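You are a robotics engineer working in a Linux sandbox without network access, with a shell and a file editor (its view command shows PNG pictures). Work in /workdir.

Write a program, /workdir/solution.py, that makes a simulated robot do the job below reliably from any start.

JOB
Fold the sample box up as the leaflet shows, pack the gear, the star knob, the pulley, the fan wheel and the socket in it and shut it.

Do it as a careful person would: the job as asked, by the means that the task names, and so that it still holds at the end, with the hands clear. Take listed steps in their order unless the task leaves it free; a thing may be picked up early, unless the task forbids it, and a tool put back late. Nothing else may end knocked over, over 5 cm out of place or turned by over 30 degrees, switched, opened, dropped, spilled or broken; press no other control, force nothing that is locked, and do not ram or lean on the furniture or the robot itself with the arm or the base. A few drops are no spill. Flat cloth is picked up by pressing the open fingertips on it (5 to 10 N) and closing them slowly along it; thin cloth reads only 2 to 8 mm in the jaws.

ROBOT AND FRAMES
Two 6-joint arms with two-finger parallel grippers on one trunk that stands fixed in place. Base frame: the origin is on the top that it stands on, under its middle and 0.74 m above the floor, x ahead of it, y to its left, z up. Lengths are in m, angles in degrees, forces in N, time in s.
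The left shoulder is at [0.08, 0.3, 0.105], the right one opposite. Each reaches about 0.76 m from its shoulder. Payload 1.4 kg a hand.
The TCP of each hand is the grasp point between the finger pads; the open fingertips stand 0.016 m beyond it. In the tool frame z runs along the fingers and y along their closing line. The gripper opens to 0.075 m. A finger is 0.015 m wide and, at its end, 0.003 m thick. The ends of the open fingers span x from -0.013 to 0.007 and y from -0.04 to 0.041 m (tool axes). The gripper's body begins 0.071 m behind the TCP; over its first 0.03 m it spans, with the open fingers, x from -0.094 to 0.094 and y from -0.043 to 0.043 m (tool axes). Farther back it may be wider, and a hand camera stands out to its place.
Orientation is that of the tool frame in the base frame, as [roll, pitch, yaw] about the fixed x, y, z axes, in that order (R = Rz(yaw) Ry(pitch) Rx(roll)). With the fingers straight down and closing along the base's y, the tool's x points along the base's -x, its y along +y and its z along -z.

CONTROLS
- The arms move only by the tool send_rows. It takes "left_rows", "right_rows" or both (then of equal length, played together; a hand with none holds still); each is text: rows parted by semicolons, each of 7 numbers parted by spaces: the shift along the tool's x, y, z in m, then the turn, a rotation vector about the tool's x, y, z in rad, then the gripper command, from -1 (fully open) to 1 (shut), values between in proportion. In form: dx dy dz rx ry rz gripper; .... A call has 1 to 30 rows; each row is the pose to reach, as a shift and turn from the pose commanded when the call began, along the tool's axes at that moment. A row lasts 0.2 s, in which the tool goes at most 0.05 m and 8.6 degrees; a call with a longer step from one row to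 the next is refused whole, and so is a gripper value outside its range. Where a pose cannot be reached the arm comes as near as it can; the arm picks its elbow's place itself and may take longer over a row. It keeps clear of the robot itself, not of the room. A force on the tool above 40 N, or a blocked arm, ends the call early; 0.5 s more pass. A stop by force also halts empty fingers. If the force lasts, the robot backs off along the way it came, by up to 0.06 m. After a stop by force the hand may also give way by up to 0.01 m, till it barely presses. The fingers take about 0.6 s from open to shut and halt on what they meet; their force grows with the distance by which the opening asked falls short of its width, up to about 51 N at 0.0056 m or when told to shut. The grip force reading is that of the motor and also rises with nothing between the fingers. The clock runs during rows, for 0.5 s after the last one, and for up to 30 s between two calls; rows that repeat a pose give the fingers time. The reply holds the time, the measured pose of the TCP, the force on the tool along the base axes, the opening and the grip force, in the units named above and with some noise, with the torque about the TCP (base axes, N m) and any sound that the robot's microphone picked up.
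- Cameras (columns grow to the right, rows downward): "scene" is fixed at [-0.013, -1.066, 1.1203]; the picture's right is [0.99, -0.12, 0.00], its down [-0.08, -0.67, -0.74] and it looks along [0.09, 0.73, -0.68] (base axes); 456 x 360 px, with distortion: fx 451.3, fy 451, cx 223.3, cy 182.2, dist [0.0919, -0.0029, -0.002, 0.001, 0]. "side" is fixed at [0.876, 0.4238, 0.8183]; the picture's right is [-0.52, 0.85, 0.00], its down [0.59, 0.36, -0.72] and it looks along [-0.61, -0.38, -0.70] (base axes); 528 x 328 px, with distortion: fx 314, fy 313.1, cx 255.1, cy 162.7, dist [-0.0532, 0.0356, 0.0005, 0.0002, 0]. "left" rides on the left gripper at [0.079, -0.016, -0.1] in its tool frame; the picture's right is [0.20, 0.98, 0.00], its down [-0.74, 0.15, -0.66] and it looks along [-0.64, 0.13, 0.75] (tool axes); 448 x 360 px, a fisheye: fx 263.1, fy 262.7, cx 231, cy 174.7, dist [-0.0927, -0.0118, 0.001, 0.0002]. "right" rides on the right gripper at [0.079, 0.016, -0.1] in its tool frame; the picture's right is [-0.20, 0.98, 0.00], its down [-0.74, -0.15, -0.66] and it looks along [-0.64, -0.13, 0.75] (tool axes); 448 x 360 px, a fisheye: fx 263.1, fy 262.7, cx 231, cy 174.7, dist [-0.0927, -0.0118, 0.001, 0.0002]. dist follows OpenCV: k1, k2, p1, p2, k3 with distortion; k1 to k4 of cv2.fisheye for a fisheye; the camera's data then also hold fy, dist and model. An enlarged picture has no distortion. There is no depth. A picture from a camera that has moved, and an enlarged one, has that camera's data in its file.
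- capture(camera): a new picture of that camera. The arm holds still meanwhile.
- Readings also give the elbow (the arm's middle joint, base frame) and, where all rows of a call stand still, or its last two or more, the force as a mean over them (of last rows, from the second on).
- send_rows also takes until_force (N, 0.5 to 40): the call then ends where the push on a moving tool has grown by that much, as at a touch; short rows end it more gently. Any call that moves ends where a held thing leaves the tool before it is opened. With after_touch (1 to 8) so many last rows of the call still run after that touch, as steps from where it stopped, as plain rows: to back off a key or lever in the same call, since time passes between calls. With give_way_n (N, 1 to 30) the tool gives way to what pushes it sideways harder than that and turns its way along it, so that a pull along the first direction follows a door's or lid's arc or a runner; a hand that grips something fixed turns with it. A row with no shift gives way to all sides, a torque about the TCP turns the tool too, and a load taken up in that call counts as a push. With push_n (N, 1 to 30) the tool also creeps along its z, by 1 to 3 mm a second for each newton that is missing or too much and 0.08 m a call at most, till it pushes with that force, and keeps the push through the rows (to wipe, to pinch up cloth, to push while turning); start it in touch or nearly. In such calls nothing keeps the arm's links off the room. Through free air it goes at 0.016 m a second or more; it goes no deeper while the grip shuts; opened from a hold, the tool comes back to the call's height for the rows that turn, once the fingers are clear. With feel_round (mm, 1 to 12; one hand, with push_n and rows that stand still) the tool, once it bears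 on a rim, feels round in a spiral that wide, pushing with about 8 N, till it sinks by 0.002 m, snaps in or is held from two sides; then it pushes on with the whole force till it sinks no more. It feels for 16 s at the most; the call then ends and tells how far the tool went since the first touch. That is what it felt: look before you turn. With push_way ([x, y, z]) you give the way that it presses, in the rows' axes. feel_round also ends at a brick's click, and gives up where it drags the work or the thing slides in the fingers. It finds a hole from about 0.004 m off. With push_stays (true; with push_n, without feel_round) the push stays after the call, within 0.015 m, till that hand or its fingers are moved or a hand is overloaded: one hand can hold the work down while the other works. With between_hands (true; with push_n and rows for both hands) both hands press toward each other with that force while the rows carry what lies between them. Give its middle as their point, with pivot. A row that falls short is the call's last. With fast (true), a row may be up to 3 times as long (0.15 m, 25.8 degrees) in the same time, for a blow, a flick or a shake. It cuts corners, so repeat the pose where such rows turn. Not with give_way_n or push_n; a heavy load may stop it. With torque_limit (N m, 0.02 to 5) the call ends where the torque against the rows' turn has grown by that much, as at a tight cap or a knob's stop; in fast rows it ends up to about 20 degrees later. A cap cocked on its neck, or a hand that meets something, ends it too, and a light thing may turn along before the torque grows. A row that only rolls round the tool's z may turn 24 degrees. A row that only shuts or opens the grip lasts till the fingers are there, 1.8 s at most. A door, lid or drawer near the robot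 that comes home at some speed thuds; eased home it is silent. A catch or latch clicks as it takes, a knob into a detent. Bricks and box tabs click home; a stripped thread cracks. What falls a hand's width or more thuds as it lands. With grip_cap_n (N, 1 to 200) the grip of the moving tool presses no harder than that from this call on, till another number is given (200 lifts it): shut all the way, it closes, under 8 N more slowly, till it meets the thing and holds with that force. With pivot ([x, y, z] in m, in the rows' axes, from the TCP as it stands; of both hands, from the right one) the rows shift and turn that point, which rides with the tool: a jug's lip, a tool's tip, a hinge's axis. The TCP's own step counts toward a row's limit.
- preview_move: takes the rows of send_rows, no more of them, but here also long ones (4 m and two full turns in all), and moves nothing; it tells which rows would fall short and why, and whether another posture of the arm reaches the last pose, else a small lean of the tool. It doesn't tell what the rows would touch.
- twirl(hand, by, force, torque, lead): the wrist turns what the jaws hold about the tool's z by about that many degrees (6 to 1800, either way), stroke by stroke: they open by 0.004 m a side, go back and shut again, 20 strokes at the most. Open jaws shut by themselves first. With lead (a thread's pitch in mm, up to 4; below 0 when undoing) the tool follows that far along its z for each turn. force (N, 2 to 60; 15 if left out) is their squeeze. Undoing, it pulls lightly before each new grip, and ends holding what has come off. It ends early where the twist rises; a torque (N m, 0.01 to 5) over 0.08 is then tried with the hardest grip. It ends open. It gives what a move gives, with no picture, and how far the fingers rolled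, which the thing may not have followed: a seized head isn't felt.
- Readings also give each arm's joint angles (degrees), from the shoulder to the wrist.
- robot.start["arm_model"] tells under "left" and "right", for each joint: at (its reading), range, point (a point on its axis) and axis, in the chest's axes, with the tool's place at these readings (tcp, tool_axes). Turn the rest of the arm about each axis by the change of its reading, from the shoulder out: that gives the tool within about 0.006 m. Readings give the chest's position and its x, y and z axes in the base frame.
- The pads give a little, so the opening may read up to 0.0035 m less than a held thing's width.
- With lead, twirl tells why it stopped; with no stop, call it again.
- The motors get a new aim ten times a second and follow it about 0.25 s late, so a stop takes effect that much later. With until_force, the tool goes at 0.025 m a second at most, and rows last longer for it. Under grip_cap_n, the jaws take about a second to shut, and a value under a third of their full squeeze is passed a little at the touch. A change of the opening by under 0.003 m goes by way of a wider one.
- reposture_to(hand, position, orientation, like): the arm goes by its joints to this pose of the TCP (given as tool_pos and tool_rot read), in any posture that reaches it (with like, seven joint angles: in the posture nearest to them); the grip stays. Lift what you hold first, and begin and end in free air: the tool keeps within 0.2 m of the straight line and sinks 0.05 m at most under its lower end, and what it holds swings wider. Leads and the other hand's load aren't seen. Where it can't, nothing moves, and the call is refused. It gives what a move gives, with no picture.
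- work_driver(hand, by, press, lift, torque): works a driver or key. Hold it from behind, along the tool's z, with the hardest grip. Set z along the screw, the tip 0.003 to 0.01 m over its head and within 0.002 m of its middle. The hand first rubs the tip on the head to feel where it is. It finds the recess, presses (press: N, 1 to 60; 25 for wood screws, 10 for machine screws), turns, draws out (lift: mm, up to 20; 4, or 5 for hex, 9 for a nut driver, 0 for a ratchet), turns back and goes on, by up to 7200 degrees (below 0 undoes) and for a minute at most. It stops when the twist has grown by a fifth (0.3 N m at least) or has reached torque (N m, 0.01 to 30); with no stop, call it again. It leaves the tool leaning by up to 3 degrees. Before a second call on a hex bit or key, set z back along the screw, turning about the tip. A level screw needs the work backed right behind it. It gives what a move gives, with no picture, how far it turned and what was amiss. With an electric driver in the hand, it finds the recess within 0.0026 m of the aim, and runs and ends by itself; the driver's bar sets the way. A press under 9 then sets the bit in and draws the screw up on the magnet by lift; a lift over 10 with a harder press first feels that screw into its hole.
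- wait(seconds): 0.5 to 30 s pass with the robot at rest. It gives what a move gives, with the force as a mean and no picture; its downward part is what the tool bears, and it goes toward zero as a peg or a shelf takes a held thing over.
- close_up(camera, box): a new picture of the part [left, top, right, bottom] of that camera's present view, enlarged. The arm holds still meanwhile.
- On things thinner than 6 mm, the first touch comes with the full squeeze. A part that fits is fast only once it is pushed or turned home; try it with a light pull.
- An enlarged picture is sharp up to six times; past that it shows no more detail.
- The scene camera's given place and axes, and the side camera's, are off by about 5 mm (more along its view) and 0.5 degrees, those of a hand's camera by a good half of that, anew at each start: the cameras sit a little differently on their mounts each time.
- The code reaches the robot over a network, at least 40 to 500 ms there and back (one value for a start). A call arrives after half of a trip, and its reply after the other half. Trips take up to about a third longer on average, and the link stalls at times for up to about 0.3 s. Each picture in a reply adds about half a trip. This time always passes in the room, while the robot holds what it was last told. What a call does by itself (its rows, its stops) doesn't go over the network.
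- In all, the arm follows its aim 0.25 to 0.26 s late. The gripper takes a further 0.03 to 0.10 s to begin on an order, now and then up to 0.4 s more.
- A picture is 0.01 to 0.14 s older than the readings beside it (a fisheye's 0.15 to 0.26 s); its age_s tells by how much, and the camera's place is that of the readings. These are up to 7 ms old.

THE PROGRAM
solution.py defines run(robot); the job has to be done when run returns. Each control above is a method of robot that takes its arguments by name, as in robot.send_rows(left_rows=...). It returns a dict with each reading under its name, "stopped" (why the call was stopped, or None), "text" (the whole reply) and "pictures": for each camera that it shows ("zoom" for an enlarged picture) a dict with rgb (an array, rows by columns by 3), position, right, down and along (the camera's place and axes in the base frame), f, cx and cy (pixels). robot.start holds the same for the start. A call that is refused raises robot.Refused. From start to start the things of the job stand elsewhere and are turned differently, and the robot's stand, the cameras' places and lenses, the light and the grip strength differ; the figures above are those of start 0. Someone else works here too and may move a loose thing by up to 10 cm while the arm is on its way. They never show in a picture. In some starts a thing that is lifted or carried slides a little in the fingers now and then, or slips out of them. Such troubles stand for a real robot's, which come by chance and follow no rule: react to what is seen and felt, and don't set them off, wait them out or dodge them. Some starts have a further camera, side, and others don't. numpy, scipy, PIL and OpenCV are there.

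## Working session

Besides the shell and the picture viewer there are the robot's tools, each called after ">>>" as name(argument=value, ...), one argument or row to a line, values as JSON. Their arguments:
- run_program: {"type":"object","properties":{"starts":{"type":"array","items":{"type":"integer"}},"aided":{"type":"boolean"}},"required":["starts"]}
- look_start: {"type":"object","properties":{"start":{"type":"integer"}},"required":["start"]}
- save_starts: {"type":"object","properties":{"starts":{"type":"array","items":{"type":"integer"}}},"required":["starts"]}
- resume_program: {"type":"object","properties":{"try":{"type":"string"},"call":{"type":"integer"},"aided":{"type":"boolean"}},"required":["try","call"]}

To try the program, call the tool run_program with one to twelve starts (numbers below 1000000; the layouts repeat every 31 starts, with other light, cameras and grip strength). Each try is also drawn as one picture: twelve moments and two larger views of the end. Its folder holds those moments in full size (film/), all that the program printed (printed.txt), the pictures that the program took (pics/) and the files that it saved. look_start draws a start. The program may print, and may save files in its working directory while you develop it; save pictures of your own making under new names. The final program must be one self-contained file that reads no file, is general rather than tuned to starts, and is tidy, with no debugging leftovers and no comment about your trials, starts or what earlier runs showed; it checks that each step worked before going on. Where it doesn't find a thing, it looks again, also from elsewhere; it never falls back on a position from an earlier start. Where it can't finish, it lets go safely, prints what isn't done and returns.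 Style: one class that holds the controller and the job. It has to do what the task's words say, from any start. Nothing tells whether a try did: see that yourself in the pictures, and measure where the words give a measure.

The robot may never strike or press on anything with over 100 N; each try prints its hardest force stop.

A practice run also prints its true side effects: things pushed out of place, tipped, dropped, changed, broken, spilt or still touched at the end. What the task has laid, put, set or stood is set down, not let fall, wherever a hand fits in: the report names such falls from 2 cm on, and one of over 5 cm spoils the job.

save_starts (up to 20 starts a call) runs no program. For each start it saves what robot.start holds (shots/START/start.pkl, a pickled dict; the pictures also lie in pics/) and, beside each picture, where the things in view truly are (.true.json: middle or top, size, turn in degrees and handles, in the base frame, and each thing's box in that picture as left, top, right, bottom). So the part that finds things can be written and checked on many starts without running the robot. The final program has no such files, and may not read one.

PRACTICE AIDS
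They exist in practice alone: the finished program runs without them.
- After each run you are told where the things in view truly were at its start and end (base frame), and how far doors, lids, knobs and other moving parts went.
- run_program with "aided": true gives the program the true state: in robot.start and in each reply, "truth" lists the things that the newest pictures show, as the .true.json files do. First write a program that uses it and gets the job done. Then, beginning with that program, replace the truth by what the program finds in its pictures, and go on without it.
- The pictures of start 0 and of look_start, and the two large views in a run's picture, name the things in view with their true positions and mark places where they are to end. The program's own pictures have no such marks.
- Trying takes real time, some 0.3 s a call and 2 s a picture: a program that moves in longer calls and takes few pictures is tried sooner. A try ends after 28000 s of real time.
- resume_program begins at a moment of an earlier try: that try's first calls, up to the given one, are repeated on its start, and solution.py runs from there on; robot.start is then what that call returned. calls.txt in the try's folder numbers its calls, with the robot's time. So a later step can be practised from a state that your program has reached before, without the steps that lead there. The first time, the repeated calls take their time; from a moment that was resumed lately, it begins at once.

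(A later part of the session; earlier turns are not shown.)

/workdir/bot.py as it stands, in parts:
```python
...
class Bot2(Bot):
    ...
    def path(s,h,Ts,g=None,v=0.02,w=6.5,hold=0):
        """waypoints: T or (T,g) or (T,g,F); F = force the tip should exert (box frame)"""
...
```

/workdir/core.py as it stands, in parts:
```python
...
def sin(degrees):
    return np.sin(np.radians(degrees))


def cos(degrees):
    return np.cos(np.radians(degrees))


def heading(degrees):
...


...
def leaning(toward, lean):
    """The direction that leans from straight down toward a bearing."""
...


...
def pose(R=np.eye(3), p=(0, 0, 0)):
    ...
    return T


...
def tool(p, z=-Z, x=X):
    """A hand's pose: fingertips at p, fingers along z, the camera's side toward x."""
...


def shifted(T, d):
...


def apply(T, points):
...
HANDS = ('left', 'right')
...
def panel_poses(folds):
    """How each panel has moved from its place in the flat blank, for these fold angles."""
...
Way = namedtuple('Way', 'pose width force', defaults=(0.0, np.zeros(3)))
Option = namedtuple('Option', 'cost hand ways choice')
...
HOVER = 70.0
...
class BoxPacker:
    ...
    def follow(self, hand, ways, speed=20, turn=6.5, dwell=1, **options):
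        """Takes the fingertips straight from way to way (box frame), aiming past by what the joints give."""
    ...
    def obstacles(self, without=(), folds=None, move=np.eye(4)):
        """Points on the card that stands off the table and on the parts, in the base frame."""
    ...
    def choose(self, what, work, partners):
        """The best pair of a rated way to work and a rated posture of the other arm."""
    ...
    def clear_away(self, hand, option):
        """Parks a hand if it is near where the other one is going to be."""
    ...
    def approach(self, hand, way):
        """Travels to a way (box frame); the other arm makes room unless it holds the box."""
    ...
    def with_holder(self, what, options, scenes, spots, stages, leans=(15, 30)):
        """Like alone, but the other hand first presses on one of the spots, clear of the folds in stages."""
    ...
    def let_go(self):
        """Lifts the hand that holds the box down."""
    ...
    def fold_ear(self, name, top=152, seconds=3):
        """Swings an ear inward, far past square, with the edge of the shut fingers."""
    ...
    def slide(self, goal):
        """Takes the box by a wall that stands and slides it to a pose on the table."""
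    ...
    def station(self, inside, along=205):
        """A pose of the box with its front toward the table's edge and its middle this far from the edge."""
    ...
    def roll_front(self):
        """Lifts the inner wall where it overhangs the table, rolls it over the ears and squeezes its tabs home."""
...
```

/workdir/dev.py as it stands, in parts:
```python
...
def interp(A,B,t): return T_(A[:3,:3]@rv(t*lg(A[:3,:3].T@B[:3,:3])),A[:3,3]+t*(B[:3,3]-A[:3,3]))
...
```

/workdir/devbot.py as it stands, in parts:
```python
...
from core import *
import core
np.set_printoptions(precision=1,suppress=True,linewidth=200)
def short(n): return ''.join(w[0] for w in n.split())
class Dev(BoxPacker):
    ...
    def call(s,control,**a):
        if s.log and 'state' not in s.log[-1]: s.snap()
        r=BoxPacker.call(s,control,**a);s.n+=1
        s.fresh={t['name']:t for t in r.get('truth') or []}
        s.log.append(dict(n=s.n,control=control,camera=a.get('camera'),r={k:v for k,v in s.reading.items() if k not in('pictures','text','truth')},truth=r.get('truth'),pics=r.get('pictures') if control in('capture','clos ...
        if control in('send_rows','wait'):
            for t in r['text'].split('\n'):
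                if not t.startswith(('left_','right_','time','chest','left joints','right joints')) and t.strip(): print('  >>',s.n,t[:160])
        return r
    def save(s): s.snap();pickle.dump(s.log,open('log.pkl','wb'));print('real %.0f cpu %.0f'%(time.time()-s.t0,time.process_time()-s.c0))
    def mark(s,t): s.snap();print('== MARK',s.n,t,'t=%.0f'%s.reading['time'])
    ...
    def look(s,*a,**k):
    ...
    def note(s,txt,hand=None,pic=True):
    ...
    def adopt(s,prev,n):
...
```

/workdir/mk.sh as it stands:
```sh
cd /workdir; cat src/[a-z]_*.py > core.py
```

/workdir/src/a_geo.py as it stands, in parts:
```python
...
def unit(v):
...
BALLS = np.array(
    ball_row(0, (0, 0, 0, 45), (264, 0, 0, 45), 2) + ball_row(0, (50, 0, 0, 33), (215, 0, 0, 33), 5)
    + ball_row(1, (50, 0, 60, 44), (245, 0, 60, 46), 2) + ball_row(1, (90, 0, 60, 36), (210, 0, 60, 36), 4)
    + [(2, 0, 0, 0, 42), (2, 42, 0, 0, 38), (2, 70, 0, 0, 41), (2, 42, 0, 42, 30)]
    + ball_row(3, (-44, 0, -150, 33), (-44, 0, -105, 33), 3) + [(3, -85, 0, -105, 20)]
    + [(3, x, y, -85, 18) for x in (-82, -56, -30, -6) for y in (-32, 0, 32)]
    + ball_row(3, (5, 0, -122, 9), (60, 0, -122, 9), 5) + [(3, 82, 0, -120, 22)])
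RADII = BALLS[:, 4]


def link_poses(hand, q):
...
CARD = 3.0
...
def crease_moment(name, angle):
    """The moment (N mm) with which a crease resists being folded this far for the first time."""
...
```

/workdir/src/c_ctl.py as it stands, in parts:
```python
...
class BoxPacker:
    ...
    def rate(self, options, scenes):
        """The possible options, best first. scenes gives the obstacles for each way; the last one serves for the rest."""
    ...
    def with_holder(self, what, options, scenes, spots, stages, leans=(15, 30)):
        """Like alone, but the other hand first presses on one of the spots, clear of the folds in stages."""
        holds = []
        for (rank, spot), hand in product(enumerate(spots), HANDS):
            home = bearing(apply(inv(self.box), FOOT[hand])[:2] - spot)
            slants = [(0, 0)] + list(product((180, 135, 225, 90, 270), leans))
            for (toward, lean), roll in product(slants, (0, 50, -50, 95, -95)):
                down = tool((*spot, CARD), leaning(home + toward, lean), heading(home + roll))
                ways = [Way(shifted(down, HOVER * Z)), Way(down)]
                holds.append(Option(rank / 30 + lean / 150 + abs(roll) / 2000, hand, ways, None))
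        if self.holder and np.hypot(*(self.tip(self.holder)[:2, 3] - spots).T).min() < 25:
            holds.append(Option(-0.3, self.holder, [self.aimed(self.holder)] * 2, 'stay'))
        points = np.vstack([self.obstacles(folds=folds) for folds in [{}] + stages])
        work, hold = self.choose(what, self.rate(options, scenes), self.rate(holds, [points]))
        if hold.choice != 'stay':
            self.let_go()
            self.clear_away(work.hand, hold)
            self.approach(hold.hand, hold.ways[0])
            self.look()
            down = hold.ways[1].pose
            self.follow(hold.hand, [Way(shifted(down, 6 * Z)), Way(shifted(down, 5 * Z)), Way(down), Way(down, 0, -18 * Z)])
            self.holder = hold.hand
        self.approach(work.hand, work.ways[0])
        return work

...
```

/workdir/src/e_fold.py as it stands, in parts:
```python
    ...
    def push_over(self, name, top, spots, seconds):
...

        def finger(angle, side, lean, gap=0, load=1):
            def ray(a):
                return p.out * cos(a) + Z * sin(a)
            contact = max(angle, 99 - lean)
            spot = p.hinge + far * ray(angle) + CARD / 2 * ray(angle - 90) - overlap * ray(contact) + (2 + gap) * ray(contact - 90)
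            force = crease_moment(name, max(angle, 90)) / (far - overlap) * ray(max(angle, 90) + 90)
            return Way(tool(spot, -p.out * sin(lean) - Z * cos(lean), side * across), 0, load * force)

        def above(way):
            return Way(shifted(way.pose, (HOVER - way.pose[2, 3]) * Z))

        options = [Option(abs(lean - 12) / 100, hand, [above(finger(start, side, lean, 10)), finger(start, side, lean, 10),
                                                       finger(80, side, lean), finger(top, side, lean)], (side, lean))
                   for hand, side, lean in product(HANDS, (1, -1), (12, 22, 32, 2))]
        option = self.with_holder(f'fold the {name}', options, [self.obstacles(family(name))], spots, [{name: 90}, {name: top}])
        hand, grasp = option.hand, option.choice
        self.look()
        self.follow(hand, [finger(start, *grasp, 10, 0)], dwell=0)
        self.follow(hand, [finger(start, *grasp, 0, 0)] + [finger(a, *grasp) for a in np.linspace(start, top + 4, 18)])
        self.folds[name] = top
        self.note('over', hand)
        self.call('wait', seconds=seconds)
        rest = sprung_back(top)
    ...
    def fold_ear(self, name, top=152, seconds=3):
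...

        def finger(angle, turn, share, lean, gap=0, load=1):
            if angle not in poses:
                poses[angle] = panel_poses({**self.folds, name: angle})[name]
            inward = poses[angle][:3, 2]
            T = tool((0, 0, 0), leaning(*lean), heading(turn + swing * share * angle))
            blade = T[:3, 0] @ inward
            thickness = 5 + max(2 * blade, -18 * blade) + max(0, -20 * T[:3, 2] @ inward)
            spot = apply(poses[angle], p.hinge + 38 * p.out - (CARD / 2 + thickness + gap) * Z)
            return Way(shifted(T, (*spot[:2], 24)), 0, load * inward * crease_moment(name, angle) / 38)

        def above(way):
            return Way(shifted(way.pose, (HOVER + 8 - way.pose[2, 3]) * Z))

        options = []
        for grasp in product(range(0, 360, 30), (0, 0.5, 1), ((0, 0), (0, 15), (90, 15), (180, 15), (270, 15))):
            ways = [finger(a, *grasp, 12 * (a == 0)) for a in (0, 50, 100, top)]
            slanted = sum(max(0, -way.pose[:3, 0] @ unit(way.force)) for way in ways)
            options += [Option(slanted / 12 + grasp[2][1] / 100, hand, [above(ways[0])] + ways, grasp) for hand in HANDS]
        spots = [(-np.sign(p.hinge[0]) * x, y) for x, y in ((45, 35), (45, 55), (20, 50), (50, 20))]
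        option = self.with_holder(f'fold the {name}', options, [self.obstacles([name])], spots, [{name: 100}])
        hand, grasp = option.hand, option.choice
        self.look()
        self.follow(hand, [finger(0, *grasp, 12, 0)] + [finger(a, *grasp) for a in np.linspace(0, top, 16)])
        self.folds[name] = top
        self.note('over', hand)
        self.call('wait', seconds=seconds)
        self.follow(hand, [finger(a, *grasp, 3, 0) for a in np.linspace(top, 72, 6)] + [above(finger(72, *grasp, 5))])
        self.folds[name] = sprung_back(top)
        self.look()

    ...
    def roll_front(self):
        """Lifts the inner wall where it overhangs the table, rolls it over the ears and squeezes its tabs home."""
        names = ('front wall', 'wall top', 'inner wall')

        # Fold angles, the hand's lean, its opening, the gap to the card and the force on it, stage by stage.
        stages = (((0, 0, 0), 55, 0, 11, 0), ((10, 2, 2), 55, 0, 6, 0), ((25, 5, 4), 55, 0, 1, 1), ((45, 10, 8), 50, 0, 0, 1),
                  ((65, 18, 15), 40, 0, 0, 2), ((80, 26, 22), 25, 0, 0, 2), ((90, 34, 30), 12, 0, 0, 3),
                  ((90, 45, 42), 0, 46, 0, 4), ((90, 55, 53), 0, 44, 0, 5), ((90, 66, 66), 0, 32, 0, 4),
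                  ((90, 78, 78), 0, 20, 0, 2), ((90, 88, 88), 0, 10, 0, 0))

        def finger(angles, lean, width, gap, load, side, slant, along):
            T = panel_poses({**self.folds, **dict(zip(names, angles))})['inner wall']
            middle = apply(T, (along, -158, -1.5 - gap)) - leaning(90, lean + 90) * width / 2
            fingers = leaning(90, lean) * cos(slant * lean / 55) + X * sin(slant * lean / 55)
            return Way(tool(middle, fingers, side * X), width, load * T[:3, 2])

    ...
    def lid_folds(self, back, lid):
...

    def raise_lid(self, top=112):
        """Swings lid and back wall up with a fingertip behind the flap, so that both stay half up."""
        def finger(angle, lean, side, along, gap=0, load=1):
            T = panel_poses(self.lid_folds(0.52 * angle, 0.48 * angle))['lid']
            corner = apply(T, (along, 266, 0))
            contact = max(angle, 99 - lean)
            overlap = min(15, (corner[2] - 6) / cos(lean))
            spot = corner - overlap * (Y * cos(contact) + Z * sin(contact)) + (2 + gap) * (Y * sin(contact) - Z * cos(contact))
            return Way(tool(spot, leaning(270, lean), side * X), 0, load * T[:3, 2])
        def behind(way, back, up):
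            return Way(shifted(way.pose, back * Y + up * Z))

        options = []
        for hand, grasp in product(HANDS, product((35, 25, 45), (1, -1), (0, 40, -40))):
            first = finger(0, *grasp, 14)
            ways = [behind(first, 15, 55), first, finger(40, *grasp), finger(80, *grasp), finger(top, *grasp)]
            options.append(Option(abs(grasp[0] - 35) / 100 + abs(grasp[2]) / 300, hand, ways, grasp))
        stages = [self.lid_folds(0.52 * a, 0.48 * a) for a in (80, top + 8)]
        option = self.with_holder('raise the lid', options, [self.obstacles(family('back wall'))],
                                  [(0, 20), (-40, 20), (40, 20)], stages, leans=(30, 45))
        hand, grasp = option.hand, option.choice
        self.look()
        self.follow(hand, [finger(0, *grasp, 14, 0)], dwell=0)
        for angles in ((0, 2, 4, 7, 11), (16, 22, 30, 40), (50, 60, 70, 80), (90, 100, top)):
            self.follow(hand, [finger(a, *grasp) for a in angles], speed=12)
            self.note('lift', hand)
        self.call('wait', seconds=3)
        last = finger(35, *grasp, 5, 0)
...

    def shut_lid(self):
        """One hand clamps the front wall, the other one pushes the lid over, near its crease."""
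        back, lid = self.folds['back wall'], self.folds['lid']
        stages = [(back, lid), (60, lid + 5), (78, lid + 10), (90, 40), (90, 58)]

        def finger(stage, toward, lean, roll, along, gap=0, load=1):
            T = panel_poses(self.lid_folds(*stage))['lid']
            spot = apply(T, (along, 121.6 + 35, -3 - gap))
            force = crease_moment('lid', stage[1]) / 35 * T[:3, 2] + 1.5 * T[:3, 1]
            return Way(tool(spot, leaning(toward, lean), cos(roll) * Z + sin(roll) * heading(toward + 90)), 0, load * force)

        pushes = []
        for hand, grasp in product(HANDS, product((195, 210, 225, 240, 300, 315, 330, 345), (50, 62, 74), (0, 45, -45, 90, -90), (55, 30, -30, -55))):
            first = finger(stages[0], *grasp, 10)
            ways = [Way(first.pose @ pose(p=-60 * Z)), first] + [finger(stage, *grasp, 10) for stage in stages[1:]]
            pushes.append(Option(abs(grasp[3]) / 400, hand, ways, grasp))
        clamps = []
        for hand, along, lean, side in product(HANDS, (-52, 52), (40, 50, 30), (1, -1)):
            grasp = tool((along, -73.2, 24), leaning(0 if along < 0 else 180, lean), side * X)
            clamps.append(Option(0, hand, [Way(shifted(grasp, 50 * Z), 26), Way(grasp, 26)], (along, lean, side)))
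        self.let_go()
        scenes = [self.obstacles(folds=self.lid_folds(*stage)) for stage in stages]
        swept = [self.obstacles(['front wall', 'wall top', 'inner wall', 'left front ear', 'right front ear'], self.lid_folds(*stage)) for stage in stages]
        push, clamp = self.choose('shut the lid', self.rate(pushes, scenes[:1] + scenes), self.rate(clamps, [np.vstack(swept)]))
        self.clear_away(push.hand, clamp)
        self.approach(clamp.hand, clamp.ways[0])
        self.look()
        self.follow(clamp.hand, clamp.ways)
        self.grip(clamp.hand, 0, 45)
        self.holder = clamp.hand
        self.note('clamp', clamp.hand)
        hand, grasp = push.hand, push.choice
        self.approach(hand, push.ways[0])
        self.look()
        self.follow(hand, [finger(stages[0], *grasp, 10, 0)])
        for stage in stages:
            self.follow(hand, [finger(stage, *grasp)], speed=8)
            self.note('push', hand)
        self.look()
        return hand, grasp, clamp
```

```bash
cd /workdir; python3 - <<'E'
s=open('src/e_fold.py').read()
s=s.replace("def finger(angle, side, lean, gap=0, load=1):\n            def ray(a):","def finger(angle, side, lean, slant, along, gap=0, load=1):\n            def ray(a):")
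s=s.replace("return Way(tool(spot, -p.out * sin(lean) - Z * cos(lean), side * across), 0, load * force)","fingers = -ray(90 - lean) * cos(slant) + across * sin(slant)\n            return Way(tool(spot + across * along, fingers, side * across), 0, load * force)")
a=s.index("        options = [Option(abs(lean - 12) / 100");b=s.index("        option = self.with_holder(f'fold the {name}', options, [self.obstacles(family")
s=s[:a]+'''        options = []
        for grasp in product((1, -1), (12, 24, 2), (0, 18, -18), (0, 22, -22)):
            first = finger(start, *grasp, 10)
            cost = abs(grasp[1] - 12) / 100 + abs(grasp[2]) / 120 + abs(grasp[3]) / 300
            options += [Option(cost, hand, [above(first), first, finger(80, *grasp), finger(top, *grasp)], grasp) for hand in HANDS]
'''+s[b:]
open('src/e_fold.py','w').write(s)
E
sh mk.sh; python3 m1.py 1 | tail -n +18
```

```text
  fold the lid flap: l (1, 12, 0, 0) m1.00 (45) |  [  0. 100.] m0.90
  fold the left lid wing: r (1, 2, 18, 0) m0.60 (9) |  [ 45. 190.] m0.78
  fold the right lid wing: l (-1, 12, 0, 0) m1.00 (19) |  [-40. 100.] m0.79
      right None way 0 [  24.   30.   81.   84.   47. -118.] post 202 low 60 hand -12 [-0.1 -0.1]
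      right None way 0 [ 54.  30.  81.  84. 133. 118.] post 151 low 60 hand -12 [-0.1 -0.1]
      right None way 0 [ 55.  22.  93.  81. 133. 120.] post 149 low 60 hand -13 [-0.4 -0.4]
      right None way 0 [  22.   22.   93.   81.   47. -120.] post 203 low 60 hand -10 [-0.4 -0.4]
      right None way 1 [  26.   42.   77.   74.   47. -116.] post 201 low 8 hand -1 [-0.2 -0.6]
      right None way 1 [ 59.  51.  74.  74. 132. -13.] post 131 low -10 hand -21 [-0.1 -0.6]
  none raise the lid 13 0
TROUBLE no posture found to raise the lid raise_lid
t 443 calls 143 cpu 5
```

```bash
cd /workdir; python3 - <<'E'
s=open('src/c_ctl.py').read()
s=s.replace("self.rate(holds, [points])","self.rate(holds, [self.obstacles(), points])")
s=s.replace("slants = [(0, 0)] + list(product((180, 135, 225, 90, 270), leans))","slants = [(0, 0)] + list(product((180, 135, 225, 90, 270), leans))")
s=s.replace("Option(rank / 30 + lean / 150 + abs(roll) / 2000, hand, ways, None)","Option(rank / 30 + lean / 150 + abs(roll) / 2000, hand, ways, (toward, lean, roll))")
open('src/c_ctl.py','w').write(s)
s=open('src/e_fold.py').read()
s=s.replace("def raise_lid(self, top=112)","def raise_lid(self, top=108)").replace("(80, top + 8)]","(80, top + 4)]").replace("[(0, 20), (-40, 20), (40, 20)], stages, leans=(30, 45))","[(0, 15), (-25, 15), (25, 15)], stages, leans=(25, 35, 45))")
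open('src/e_fold.py','w').write(s)
E
sh mk.sh; python3 m1.py 1 | tail -n +21
```

```text
  raise the lid: l (35, 1, 0) m1.00 (13) | (225, 25, 0) [-25.  15.] m0.53
  slide the box: r None [-92.6   0.   23.5]
== MARK 171 st3 t=498
      left (52, 40, -1) way 1 [26. 56. 57. 81. 53. 66.] post 202 low 18 hand -4 [-0.6 -0.7]
      left (52, 30, -1) way 1 [28. 51. 62. 77. 61. 71.] post 201 low 39 hand -4 [-0.1 -0.7]
      left (52, 50, -1) way 0 [24. 61. 44. 98. 44. 59.] post 202 low 48 hand -1 [-1.4 -0.3]
      left (52, 50, 1) way 0 [  31.   52.   46.   99.   42. -112.] post 200 low 60 hand -3 [-1.5 -0.1]
      right (-52, 50, -1) way 1 [ 40. -17. 153.  -6.  86.  -3.] post 185 low 16 hand -16 [-0.6 -2.2]
      right (-52, 40, -1) way 1 [ 41. -11. 142.   9.  87.  -3.] post 189 low 41 hand -18 [-0.7 -2.5]
  none shut the lid 3 0
TROUBLE no posture found to shut the lid shut_lid
t 498 calls 161 cpu 5
```

```bash
cd /workdir; python3 - <<'E'
s=open('src/e_fold.py').read()
a=s.index("    def shut_lid(self")
s=s[:a]+'''    def shut_lid(self):
        """One fingertip backs the front wall, the other one pushes the lid over, near its crease."""
        back, lid = self.folds['back wall'], self.folds['lid']
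        stages = [(back, lid), (45, lid + 10), (60, lid + 18), (76, lid + 22), (90, 50), (90, 62)]

        def finger(stage, toward, lean, roll, along, gap=0, load=1):
            T = panel_poses(self.lid_folds(*stage))['lid']
            spot = apply(T, (along, 121.6 + 35, -3 - gap))
            force = 250 * np.radians(stage[1] - lid) / 35 * (T[:3, 2] + 0.4 * T[:3, 1])
            return Way(tool(spot, leaning(toward, lean), cos(roll) * Z + sin(roll) * heading(toward + 90)), 0, load * force)

        pushes = []
        for hand, grasp in product(HANDS, product((195, 210, 225, 240, 300, 315, 330, 345), (50, 62, 74),
                                                  (0, 45, -45, 90, -90, 135, -135, 180), (25, 50, -25, -50))):
            first = finger(stages[0], *grasp, 10)
            ways = [Way(first.pose @ pose(p=-60 * Z)), first] + [finger(stage, *grasp, 10) for stage in stages[1:]]
            pushes.append(Option(abs(grasp[3]) / 300, hand, ways, grasp))
        stops = []
        for hand, toward, lean, side in product(HANDS, (90, 70, 50, 110, 130), (45, 33), (1, -1)):
            touch = tool((15, -80, 36), leaning(toward, lean), side * X)
            stops.append(Option(abs(toward - 90) / 200, hand, [Way(shifted(touch, 35 * Z - 20 * Y)), Way(shifted(touch, -10 * Y))], (toward, lean, side)))
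        self.let_go()
        scenes = [self.obstacles(folds=self.lid_folds(*stage)) for stage in stages]
        push, stop = self.choose('shut the lid', self.rate(pushes, scenes[:1] + scenes), self.rate(stops, [np.vstack(scenes)]))
        self.clear_away(push.hand, stop)
        self.approach(stop.hand, stop.ways[0])
        self.look()
        self.follow(stop.hand, stop.ways + [Way(shifted(stop.ways[1].pose, 10 * Y))])
        self.holder = stop.hand
        hand, grasp = push.hand, push.choice
        self.approach(hand, push.ways[0])
        self.look()
        self.follow(hand, [finger(stages[0], *grasp, 10, 0)])
        for stage in stages:
            self.follow(hand, [finger(stage, *grasp)], speed=8)
            self.note('push', hand)
        self.look()
'''
open('src/e_fold.py','w').write(s)
E
sh mk.sh; python3 m1.py 1 | tail -n +23;  python3 m1.py 0 2 6 8 10 18 19 23 24 25 29 30 | grep -E "^(START|TROUBLE|t )" | paste -sd' ' | sed 's/START/\n/g'
```

```text
== MARK 171 st3 t=498
  shut the lid: l (240, 74, -90, 50) m0.47 (3) | (70, 45, -1) [ 15. -90.] m0.90
t 518 calls 171 cpu 6

 0 t 518 calls 172 cpu 6 
 2 t 515 calls 171 cpu 6 
 6 t 517 calls 171 cpu 6 
 8 t 516 calls 171 cpu 6 
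 10 t 513 calls 171 cpu 6 
 18 t 523 calls 172 cpu 6 
 19 t 515 calls 171 cpu 6 
 23 TROUBLE the right arm cannot reach fold_ear t 176 calls 52 cpu 1 
 24 t 518 calls 171 cpu 6 
 25 t 517 calls 171 cpu 7 
 29 t 521 calls 172 cpu 6 
 30 TROUBLE no posture found to fold the left front ear fold_ear t 149 calls 48 cpu 1
```

```bash
cd /workdir
cat > solution.py <<'E'
import sys;sys.path.insert(0,'/workdir')
from devbot import *
def run(robot):
    b=Dev(robot);b.adopt('027_start1',79);b.holder='right'
    try:
        b.look();b.let_go()
        b.slide(b.station(125));b.mark('st1')
        b.fold_ear('right front ear');b.fold_ear('left front ear');b.mark('ears')
        b.roll_front();b.mark('front')
    finally: b.save()
E
```

```text
(no output)
```

>>> resume_program(
  try="027_start1",
  call=79,
  aided=true,
)

```text
start 1: the program ran to its end; ended at 291 s after 69 calls; force stops 2, the hardest at 49 N; side effects: sample box is still touched; picture: runs/030_start1/film.png
truly, at the start (base frame, m): sample box middle [0.224, 0.011, 0.002], turned 70.0 degrees; gear middle [0.411, 0.369, 0.017], turned -142.0 degrees; sample box inside top [0.223, 0.011, 0.003], turned 70.0 degrees; star knob middle [0.348, 0.32, 0.017], turned -142.0 degrees; pulley middle [0.459, 0.308, 0.017], turned -142.0 degrees; fan wheel middle [0.396, 0.258, 0.017], turned -142.0 degrees; socket middle [0.507, 0.246, 0.017], turned -142.0 degrees; sample board middle [0.424, 0.288, 0.004], turned -142.0 degrees; sample box left front ear middle [0.283, -0.126, 0.002], turned to -0.0 degrees (shut 90.0, open 0.0); sample box right front ear middle [0.357, 0.079, 0.002], turned to -0.0 degrees (shut 90.0, open 0.0); sample box right side middle [0.261, 0.114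, 0.002], turned to 0.0 degrees (shut 90.0, open 0.0); sample box inner wall middle [0.366, -0.04, 0.002], turned to 0.0 degrees (shut 90.0, open 0.0); sample box wall top middle [0.342, -0.032, 0.002], turned to -0.0 degrees (shut 90.0, open 0.0); sample box right back ear middle [0.169, 0.147, 0.002], turned to 0.0 degrees (shut 90.0, open 0.0); sample box front wall middle [0.318, -0.023, 0.002], turned to -0.0 degrees (shut 90.0, open 0.0); sample box left side middle [0.187, -0.092, 0.002], turned to 0.0 degrees (shut 90.0, open 0.0)
truly, at the end (base frame, m): sample box middle [0.293, -0.002, 0.002], turned 49.0 degrees; gear middle [0.411, 0.369, 0.017], turned -142.0 degrees; sample box inside top [0.292, -0.001, 0.003], turned 49.0 degrees; star knob middle [0.348, 0.32, 0.017], turned -142.0 degrees; pulley middle [0.459, 0.308, 0.017], turned -142.0 degrees; fan wheel middle [0.396, 0.258, 0.017], turned -142.0 degrees; socket middle [0.507, 0.246, 0.017], turned -142.0 degrees; sample box back wall middle [0.218, 0.063, 0.002], turned to 0.0 degrees (shut 90.0, open 0.0); sample box inner wall middle [0.366, -0.065, 0.069], turned to 12.2 degrees (shut 90.0, open 0.0); sample box wall top middle [0.369, -0.067, 0.044], turned to 27.2 degrees (shut 90.0, open 0.0); sample box front wall middle [0.36, -0.06, 0.021], turned to 59.7 degrees (shut 90.0, open 0.0); sample box left back ear middle [0.158, -0.008, 0.023], turned to 1.4 degrees (shut 90.0, open 0.0); sample box right back ear middle [0.279, 0.132, 0.023], turned to 1.4 degrees (shut 90.0, open 0.0); sample box left front ear middle [0.306, -0.1, 0.032], turned to 88.7 degrees (shut 90.0, open 0.0); sample box left side middle [0.233, -0.073, 0.023], turned to 72.6 degrees (shut 90.0, open 0.0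); sample box right side middle [0.354, 0.068, 0.023], turned to 72.7 degrees (shut 90.0, open 0.0)
truly, parts that move: sample box left front ear turns from 90 (shut) to 0 (open) degrees: -0 at the start, -1.1 to 150.1 on the way, 88.7 at the end; sample box right front ear turns from 90 (shut) to 0 (open) degrees: -0 at the start, -1.3 to 150.1 on the way, 149.9 at the end; sample box right side turns from 90 (shut) to 0 (open) degrees: 0 at the start, 0 to 106.7 on the way, 72.7 at the end; sample box inner wall turns from 90 (shut) to 0 (open) degrees: 0 at the start, -0.6 to 26.4 on the way, 12.2 at the end; sample box wall top turns from 90 (shut) to 0 (open) degrees: -0 at the start, -1.1 to 51.9 on the way, 27.2 at the end; sample box right back ear turns from 90 (shut) to 0 (open) degrees: 0 at the start, -1.4 to 1.5 on the way, 1.4 at the end; sample box front wall turns from 90 (shut) to 0 (open) degrees: -0 at the start, -8.2 to 105.3 on the way, 59.7 at the end; sample box left side turns from 90 (shut) to 0 (open) degrees: 0 at the start, 0 to 112.2 on the way, 72.6 at the end
.0 moved [-0.8978  1.958 ] -1 TILT 2 fw=-8 lbe=-1 lfe=22 ls=112
113 look moved [ 8.9496 -7.132 ] 5 fw=0 lfe=9 ls=84
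== MARK 113 ears t=246
  roll the front wall: r (-1, 42, 0) m0.72 (6) | (180, 15, -95) [ 0. 50.] m0.85
123 roll r at [  -0.4018 -160.6043    4.1446] lag [0.4018 2.1394 5.0255] F [-0.3409 -0.8269 -4.2   ] w 0.0 fw=2 iw=7 ls=75 rs=75 wt=6
125 roll r at [  -0.4631 -155.1147   28.92  ] lag [0.4631 5.0709 8.2683] F [-0.6413 -4.1375 -4.    ] w 0.0 TILT 4 bw=4 iw=12 lfe=11 ls=68 rs=68 wt=11
127 roll r at [  -0.2451 -138.7264   52.9702] lag [ 0.2451 10.3111 10.9912] F [-1.33   -4.8694 -4.    ] w 0.0 TILT 5 fw=14 iw=25 lbe=1 lfe=25 ls=53 rs=53 wt=14
129 roll r at [  1.1053 -97.6874  76.0413] lag [-1.1053  2.4173  2.8033] F [-2.2965 -0.4078 -0.2   ] w 0.0 bw=0 fw=66 iw=17 lfe=74 rfe=74 wt=8
131 roll r at [  2.6155 -69.3928  76.4141] lag [-2.6155  2.7502  1.2117] F [ 2.2125 -2.8469  2.6   ] w 0.0 fw=89 lfe=92 ls=60 rfe=92
133 roll r at [  1.7964 -51.2207  68.04  ] lag [-1.7964  3.7565 -0.1133] F [-3.3553 -2.3899  3.1   ] w 0.0 fw=100 iw=22 lfe=112 ls=63 rfe=112 wt=13
135 roll r at [  1.9788 -63.6503  57.2942] lag [-1.9788 -1.7097 -1.3115] F [ 1.5658 -1.9515  8.4   ] w 46.4 fw=104 iw=25 lfe=133 rfe=133 wt=30
137 roll r at [  1.3521 -62.6755  50.9072] lag [-1.3521 -1.2578 -6.658 ] F [ 2.1749  0.6997 19.9   ] w 43.7 lfe=144 ls=68 rfe=144 wt=38
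139 roll r at [ -1.0034 -57.4801  44.753 ] lag [  1.0034  -4.8947 -12.9047] F [ 4.8486  1.4358 28.    ] w 32.3 lfe=147 ls=69 rfe=147 wt=41
  >> 140 stops so far: 1, the hardest at 41 N
  >> 140 stopped in row 2 (right hand): the force on the tool passed its limit at 41 N (the readings are from after the stop); the commanded pose is now the measured one
141 roll r at [  0.8025 -49.3544  49.4066] lag [0. 0. 0.] F [ 1.5128 -0.6719 14.5   ] w 20.7 wt=43
  >> 142 stops so far: 2, the hardest at 49 N
  >> 142 stopped in row 4 (right hand): the force on the tool passed its limit at 49 N (the readings are from after the stop); the commanded pose is now the measured one
143 roll r at [  0.5578 -45.774   48.8946] lag [0. 0. 0.] F [-0.9708 -0.7124 16.8   ] w 13.5 iw=21 lfe=150 rfe=150 wt=49
  >> 144 stops so far: 2, the hardest at 49 N
145 shut r at [  0.0525 -45.551   48.9086] lag [ 0.5053 -0.223  -0.014 ] F [ 3.1429  0.3491 16.6   ] w 0.0 fw=102 ls=72 wt=50
  >> 146 stops so far: 2, the hardest at 49 N
  >> 147 stops so far: 2, the hardest at 49 N
148 look fw=59 iw=12 lfe=88 rs=72 wt=27
== MARK 148 front t=291
real 257 cpu 2
```

```bash
cd /workdir; head -22 runs/030_start1/printed.txt | cut -c1-200; ls runs/030_start1/pics/*.png | xargs -n1 basename | paste -sd' '; python3 mont.py v/a.png 4 0.85 $(ls runs/030_start1/pics/*.png | sed -n '4,19p')
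```

```text
80 look ls=84 rs=84
  slide the box: r None [-89.7776   0.      23.5   ]
86 pinch r at [-89.4806   0.2561  23.747 ] lag [-0.297  -0.2561 -0.247 ] F [ 1.3146 -0.6941  1.7   ] w 2.4 moved [-2.8532  0.2437] 0 ls=90
90 look moved [-4.8888  1.303 ] 1 ls=84
== MARK 90 st1 t=188
  fold the right front ear: r (240, 0.5, (0, 15)) m0.77 (32) | (180, 15, -95) [-20.  50.] m0.79
98 over r at [ 82.8454 -81.8076  33.9981] lag [-27.6619  33.5638  -9.9981] F [  1.4859 -12.1898   4.6   ] w 0.0 TILT 2 bw=1 fw=-6 rfe=24 rs=106
101 look moved [-3.4426 -2.7692] -2 fw=0 rfe=9 rs=84
  fold the left front ear: r (60, 0.5, (0, 0)) m1.00 (95) | (180, 30, 0) [45. 55.] m0.77
110 over r at [-87.1137 -71.3826  25.6909] lag [23.3803 27.7835 -1.6909] F [ -1.3265 -11.9871   8.4   ] w 0.0 moved [-0.8978  1.958 ] -1 TILT 2 fw=-8 lbe=-1 lfe=22 ls=112
113 look moved [ 8.9496 -7.132 ] 5 fw=0 lfe=9 ls=84
== MARK 113 ears t=246
  roll the front wall: r (-1, 42, 0) m0.72 (6) | (180, 15, -95) [ 0. 50.] m0.85
123 roll r at [  -0.4018 -160.6043    4.1446] lag [0.4018 2.1394 5.0255] F [-0.3409 -0.8269 -4.2   ] w 0.0 fw=2 iw=7 ls=75 rs=75 wt=6
125 roll r at [  -0.4631 -155.1147   28.92  ] lag [0.4631 5.0709 8.2683] F [-0.6413 -4.1375 -4.    ] w 0.0 TILT 4 bw=4 iw=12 lfe=11 ls=68 rs=68 wt=11
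127 roll r at [  -0.2451 -138.7264   52.9702] lag [ 0.2451 10.3111 10.9912] F [-1.33   -4.8694 -4.    ] w 0.0 TILT 5 fw=14 iw=25 lbe=1 lfe=25 ls=53 rs=53 wt=14
129 roll r at [  1.1053 -97.6874  76.0413] lag [-1.1053  2.4173  2.8033] F [-2.2965 -0.4078 -0.2   ] w 0.0 bw=0 fw=66 iw=17 lfe=74 rfe=74 wt=8
131 roll r at [  2.6155 -69.3928  76.4141] lag [-2.6155  2.7502  1.2117] F [ 2.2125 -2.8469  2.6   ] w 0.0 fw=89 lfe=92 ls=60 rfe=92
133 roll r at [  1.7964 -51.2207  68.04  ] lag [-1.7964  3.7565 -0.1133] F [-3.3553 -2.3899  3.1   ] w 0.0 fw=100 iw=22 lfe=112 ls=63 rfe=112 wt=13
135 roll r at [  1.9788 -63.6503  57.2942] lag [-1.9788 -1.7097 -1.3115] F [ 1.5658 -1.9515  8.4   ] w 46.4 fw=104 iw=25 lfe=133 rfe=133 wt=30
137 roll r at [  1.3521 -62.6755  50.9072] lag [-1.3521 -1.2578 -6.658 ] F [ 2.1749  0.6997 19.9   ] w 43.7 lfe=144 ls=68 rfe=144 wt=38
139 roll r at [ -1.0034 -57.4801  44.753 ] lag [  1.0034  -4.8947 -12.9047] F [ 4.8486  1.4358 28.    ] w 32.3 lfe=147 ls=69 rfe=147 wt=41
105_zoom.png 106_zoom.png 109_zoom.png 113_zoom.png 117_zoom.png 121_zoom.png 125_zoom.png 127_zoom.png 131_zoom.png 135_zoom.png 139_zoom.png 141_zoom.png 145_zoom.png 150_zoom.png 153_zoom.png 156_zoom.png 158_zoom.png 161_zoom.png 163_zoom.png 165_zoom.png 167_zoom.png 169_zoom.png 171_zoom.png 173_zoom.png 175_zoom.png 177_zoom.png 180_zoom.png 183_zoom.png
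```

View /workdir/v/a.png

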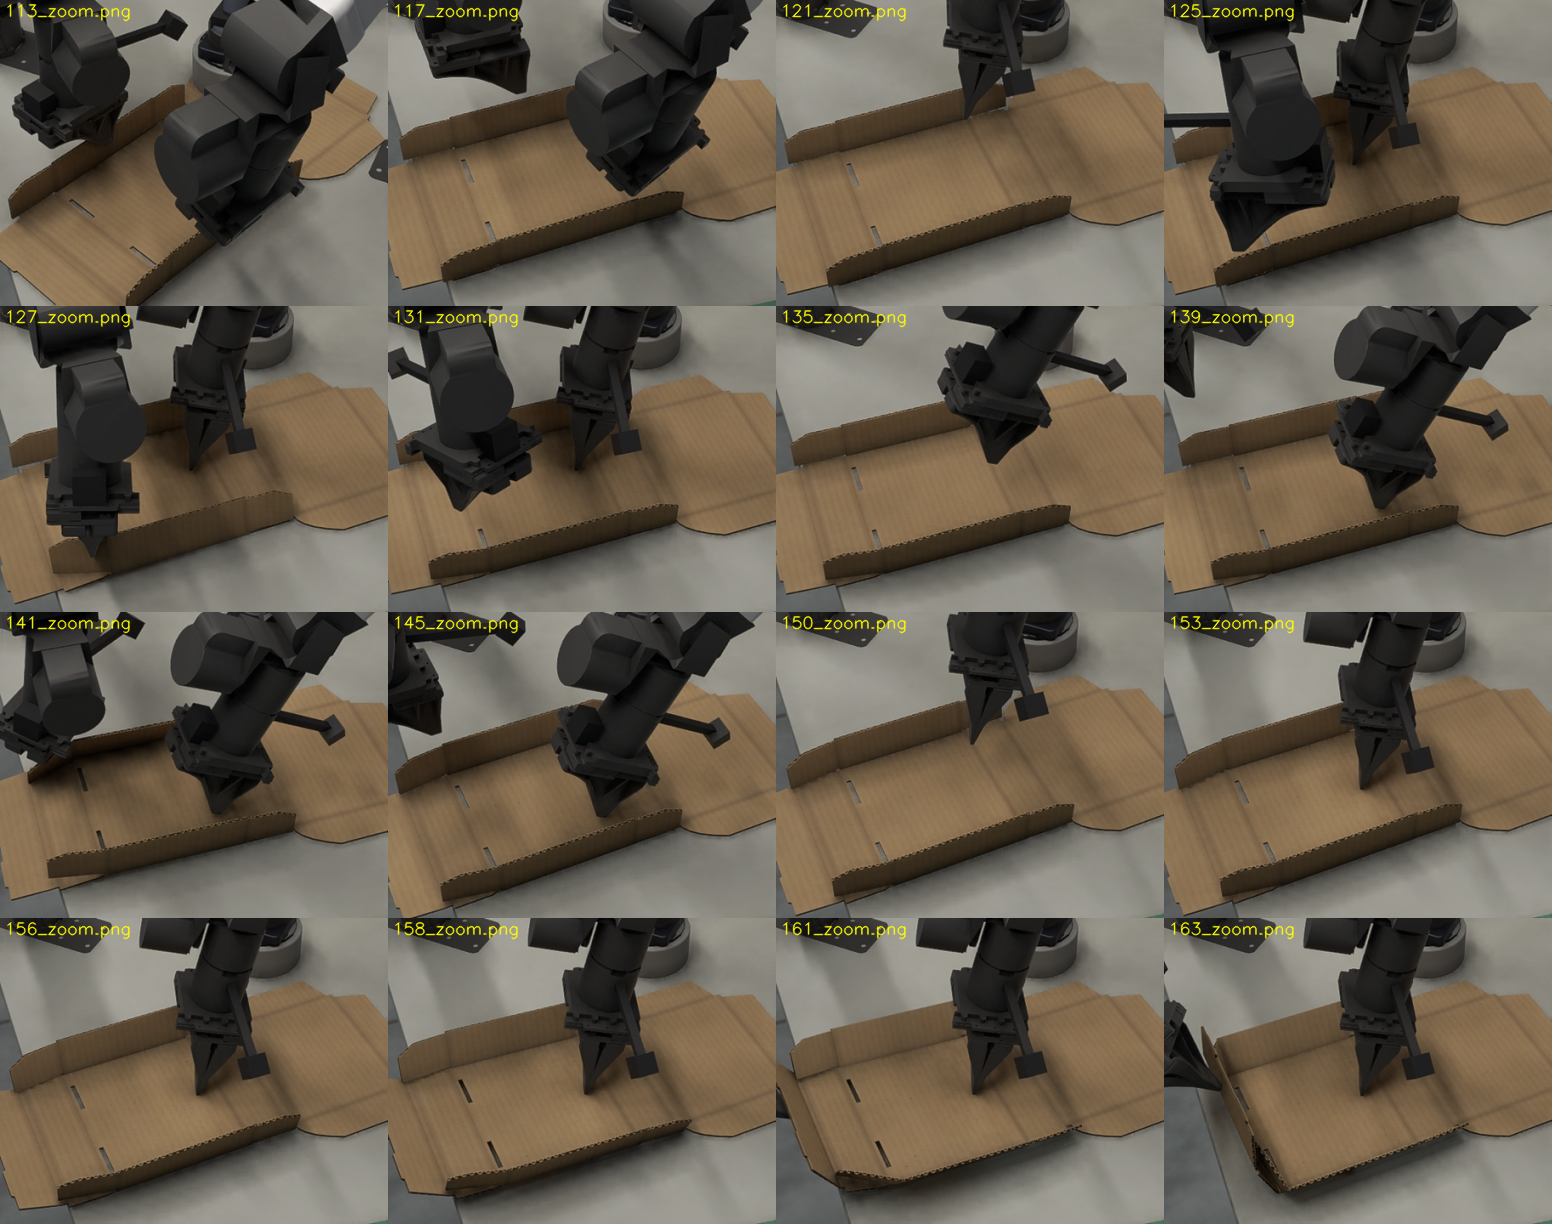

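```bash
cd /workdir
python3 - <<'E'
s=open('src/e_fold.py').read()
a=s.index("        def finger(angle, turn, share, lean");b=s.index("        spots = [(-np.sign")
s=s[:a]+'''        def finger(angle, turn, share, lead, slant, gap=0, load=1):
            if angle not in poses:
                side = self.folds[p.parent] - 7 * sin(min(angle, 90))
                poses[angle] = panel_poses({**self.folds, p.parent: side, name: angle})[name]
            inward = poses[angle][:3, 2]
            lean = np.interp(angle, [45, 115], [lead, 0])
            T = tool((0, 0, 0), -np.sign(p.hinge[0]) * X * sin(lean) + Y * sin(slant) - Z, heading(turn + swing * share * angle))
            thickness = (apply(T, FINGER_CORNERS) @ inward).max()
            spot = apply(poses[angle], p.hinge * (0.89, 1, 1) + 38 * p.out - (CARD / 2 + thickness + gap) * Z)
            return Way(shifted(T, spot), 0, load * inward * crease_moment(name, angle) / 38)

        def above(way):
            return Way(shifted(way.pose, (HOVER + 8 - way.pose[2, 3]) * Z))

        options = []
        for grasp in product(range(0, 360, 30), (0, 0.5, 1), (28, 18), (0, 15, -15)):
            ways = [finger(a, *grasp, 12 * (a == 0)) for a in (0, 30, 60, 100, top)]
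            blunt = sum(max(0, -way.pose[:3, 0] @ unit(way.force)) * weight for way, weight in zip(ways, (3, 3, 2, 1, 1)))
            cost = blunt / 12 + (28 - grasp[2]) / 40 + abs(grasp[3]) / 100
            options += [Option(cost, hand, [above(ways[0])] + ways, grasp) for hand in HANDS]
'''+s[b:]
s=s.replace("""        self.follow(hand, [finger(0, *grasp, 12, 0)] + [finger(a, *grasp) for a in np.linspace(0, top, 16)])
""","""        self.follow(hand, [finger(0, *grasp, 12, 0)] + [finger(a, *grasp) for a in (0, 10, 20)])
        self.note('20', hand)
        self.follow(hand, [finger(a, *grasp) for a in (30, 40, 50)])
        self.note('50', hand)
        self.follow(hand, [finger(a, *grasp) for a in np.linspace(60, top, 10)])
""")
a=s.index("        stages = (((0, 0, 0), 55");b=s.index("        def finger(angles, lean, width")
s=s[:a]+'''        stages = (((0, 0, 0), 55, 0, 11, 0), ((10, 3, 3), 55, 0, 6, 0), ((25, 7, 6), 55, 0, 1, 1), ((43, 12, 11), 50, 0, 0, 1),
                  ((57, 22, 20), 38, 0, 0, 2), ((66, 34, 31), 20, 0, 0, 2.5), ((73, 46, 43), 4, 30, 0, 3),
                  ((80, 55, 52), 0, 56, 0, 4), ((85, 62, 60), 0, 52, 0, 4), ((88, 70, 69), 0, 32, 0, 3),
                  ((90, 79, 79), 0, 20, 0, 2), ((90, 88, 88), 0, 10, 0, 0))

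'''+s[b:]
s=s.replace("(along, -158, -1.5 - gap)","(along, -160, -1.5 - gap)")
open('src/e_fold.py','w').write(s)
s=open('src/a_geo.py').read()
s=s.replace("RADII = BALLS[:, 4]\n","RADII = BALLS[:, 4]\nFINGER_CORNERS = np.array([(x, y * side, z) for x, y, z in ((6, 2, 0), (-6, 2, 0), (7, 6.5, -30), (-34, 3, -30)) for side in (1, -1)])\n")
open('src/a_geo.py','w').write(s)
s=open('devbot.py').read()
s=s.replace("'right joints'))","'right joints','stops so far'))").replace("np.set_printoptions(precision=1,suppress=True,linewidth=200)","np.set_printoptions(formatter={'float_kind':lambda v:'%.0f'%v if abs(v)>=20 else '%.1f'%v},linewidth=200)").replace("import core\n","import core,dev\n")
open('devbot.py','w').write(s)
E
sh mk.sh; python3 m1.py 1 | grep -E "ear|roll|TROU|^t "
cat > solution.py <<'E'
import sys;sys.path.insert(0,'/workdir')
from devbot import *
def run(robot):
    b=Dev(robot,'030_start1',90)
    try:
        b.look()
        b.fold_ear('right front ear');b.fold_ear('left front ear');b.mark('ears')
        if min(b.folds['right front ear'],b.folds['left front ear'])>70: b.roll_front();b.mark('front')
    finally: b.save()
E
```

```text
  fold the right front ear: l (180, 0.5, 28, -15) m0.85 (26) | (180, 15, 50) [-45 55] m0.84
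  fold the left front ear: r (90, 0, 28, 0) m1.00 (100) | (180, 30, 0) [45 35] m0.80
  roll the front wall: r (-1, 30, 0) m0.80 (6) | (180, 15, -95) [0.0 50] m0.85
  fold the left back ear: r (270, 0, 28, 0) m1.00 (117) | (135, 15, 0) [50 20] m0.80
  fold the right back ear: l (120, 0, 28, -15) m0.30 (48) | (180, 15, -95) [-45 35] m0.66
t 535 calls 180 cpu 7
```

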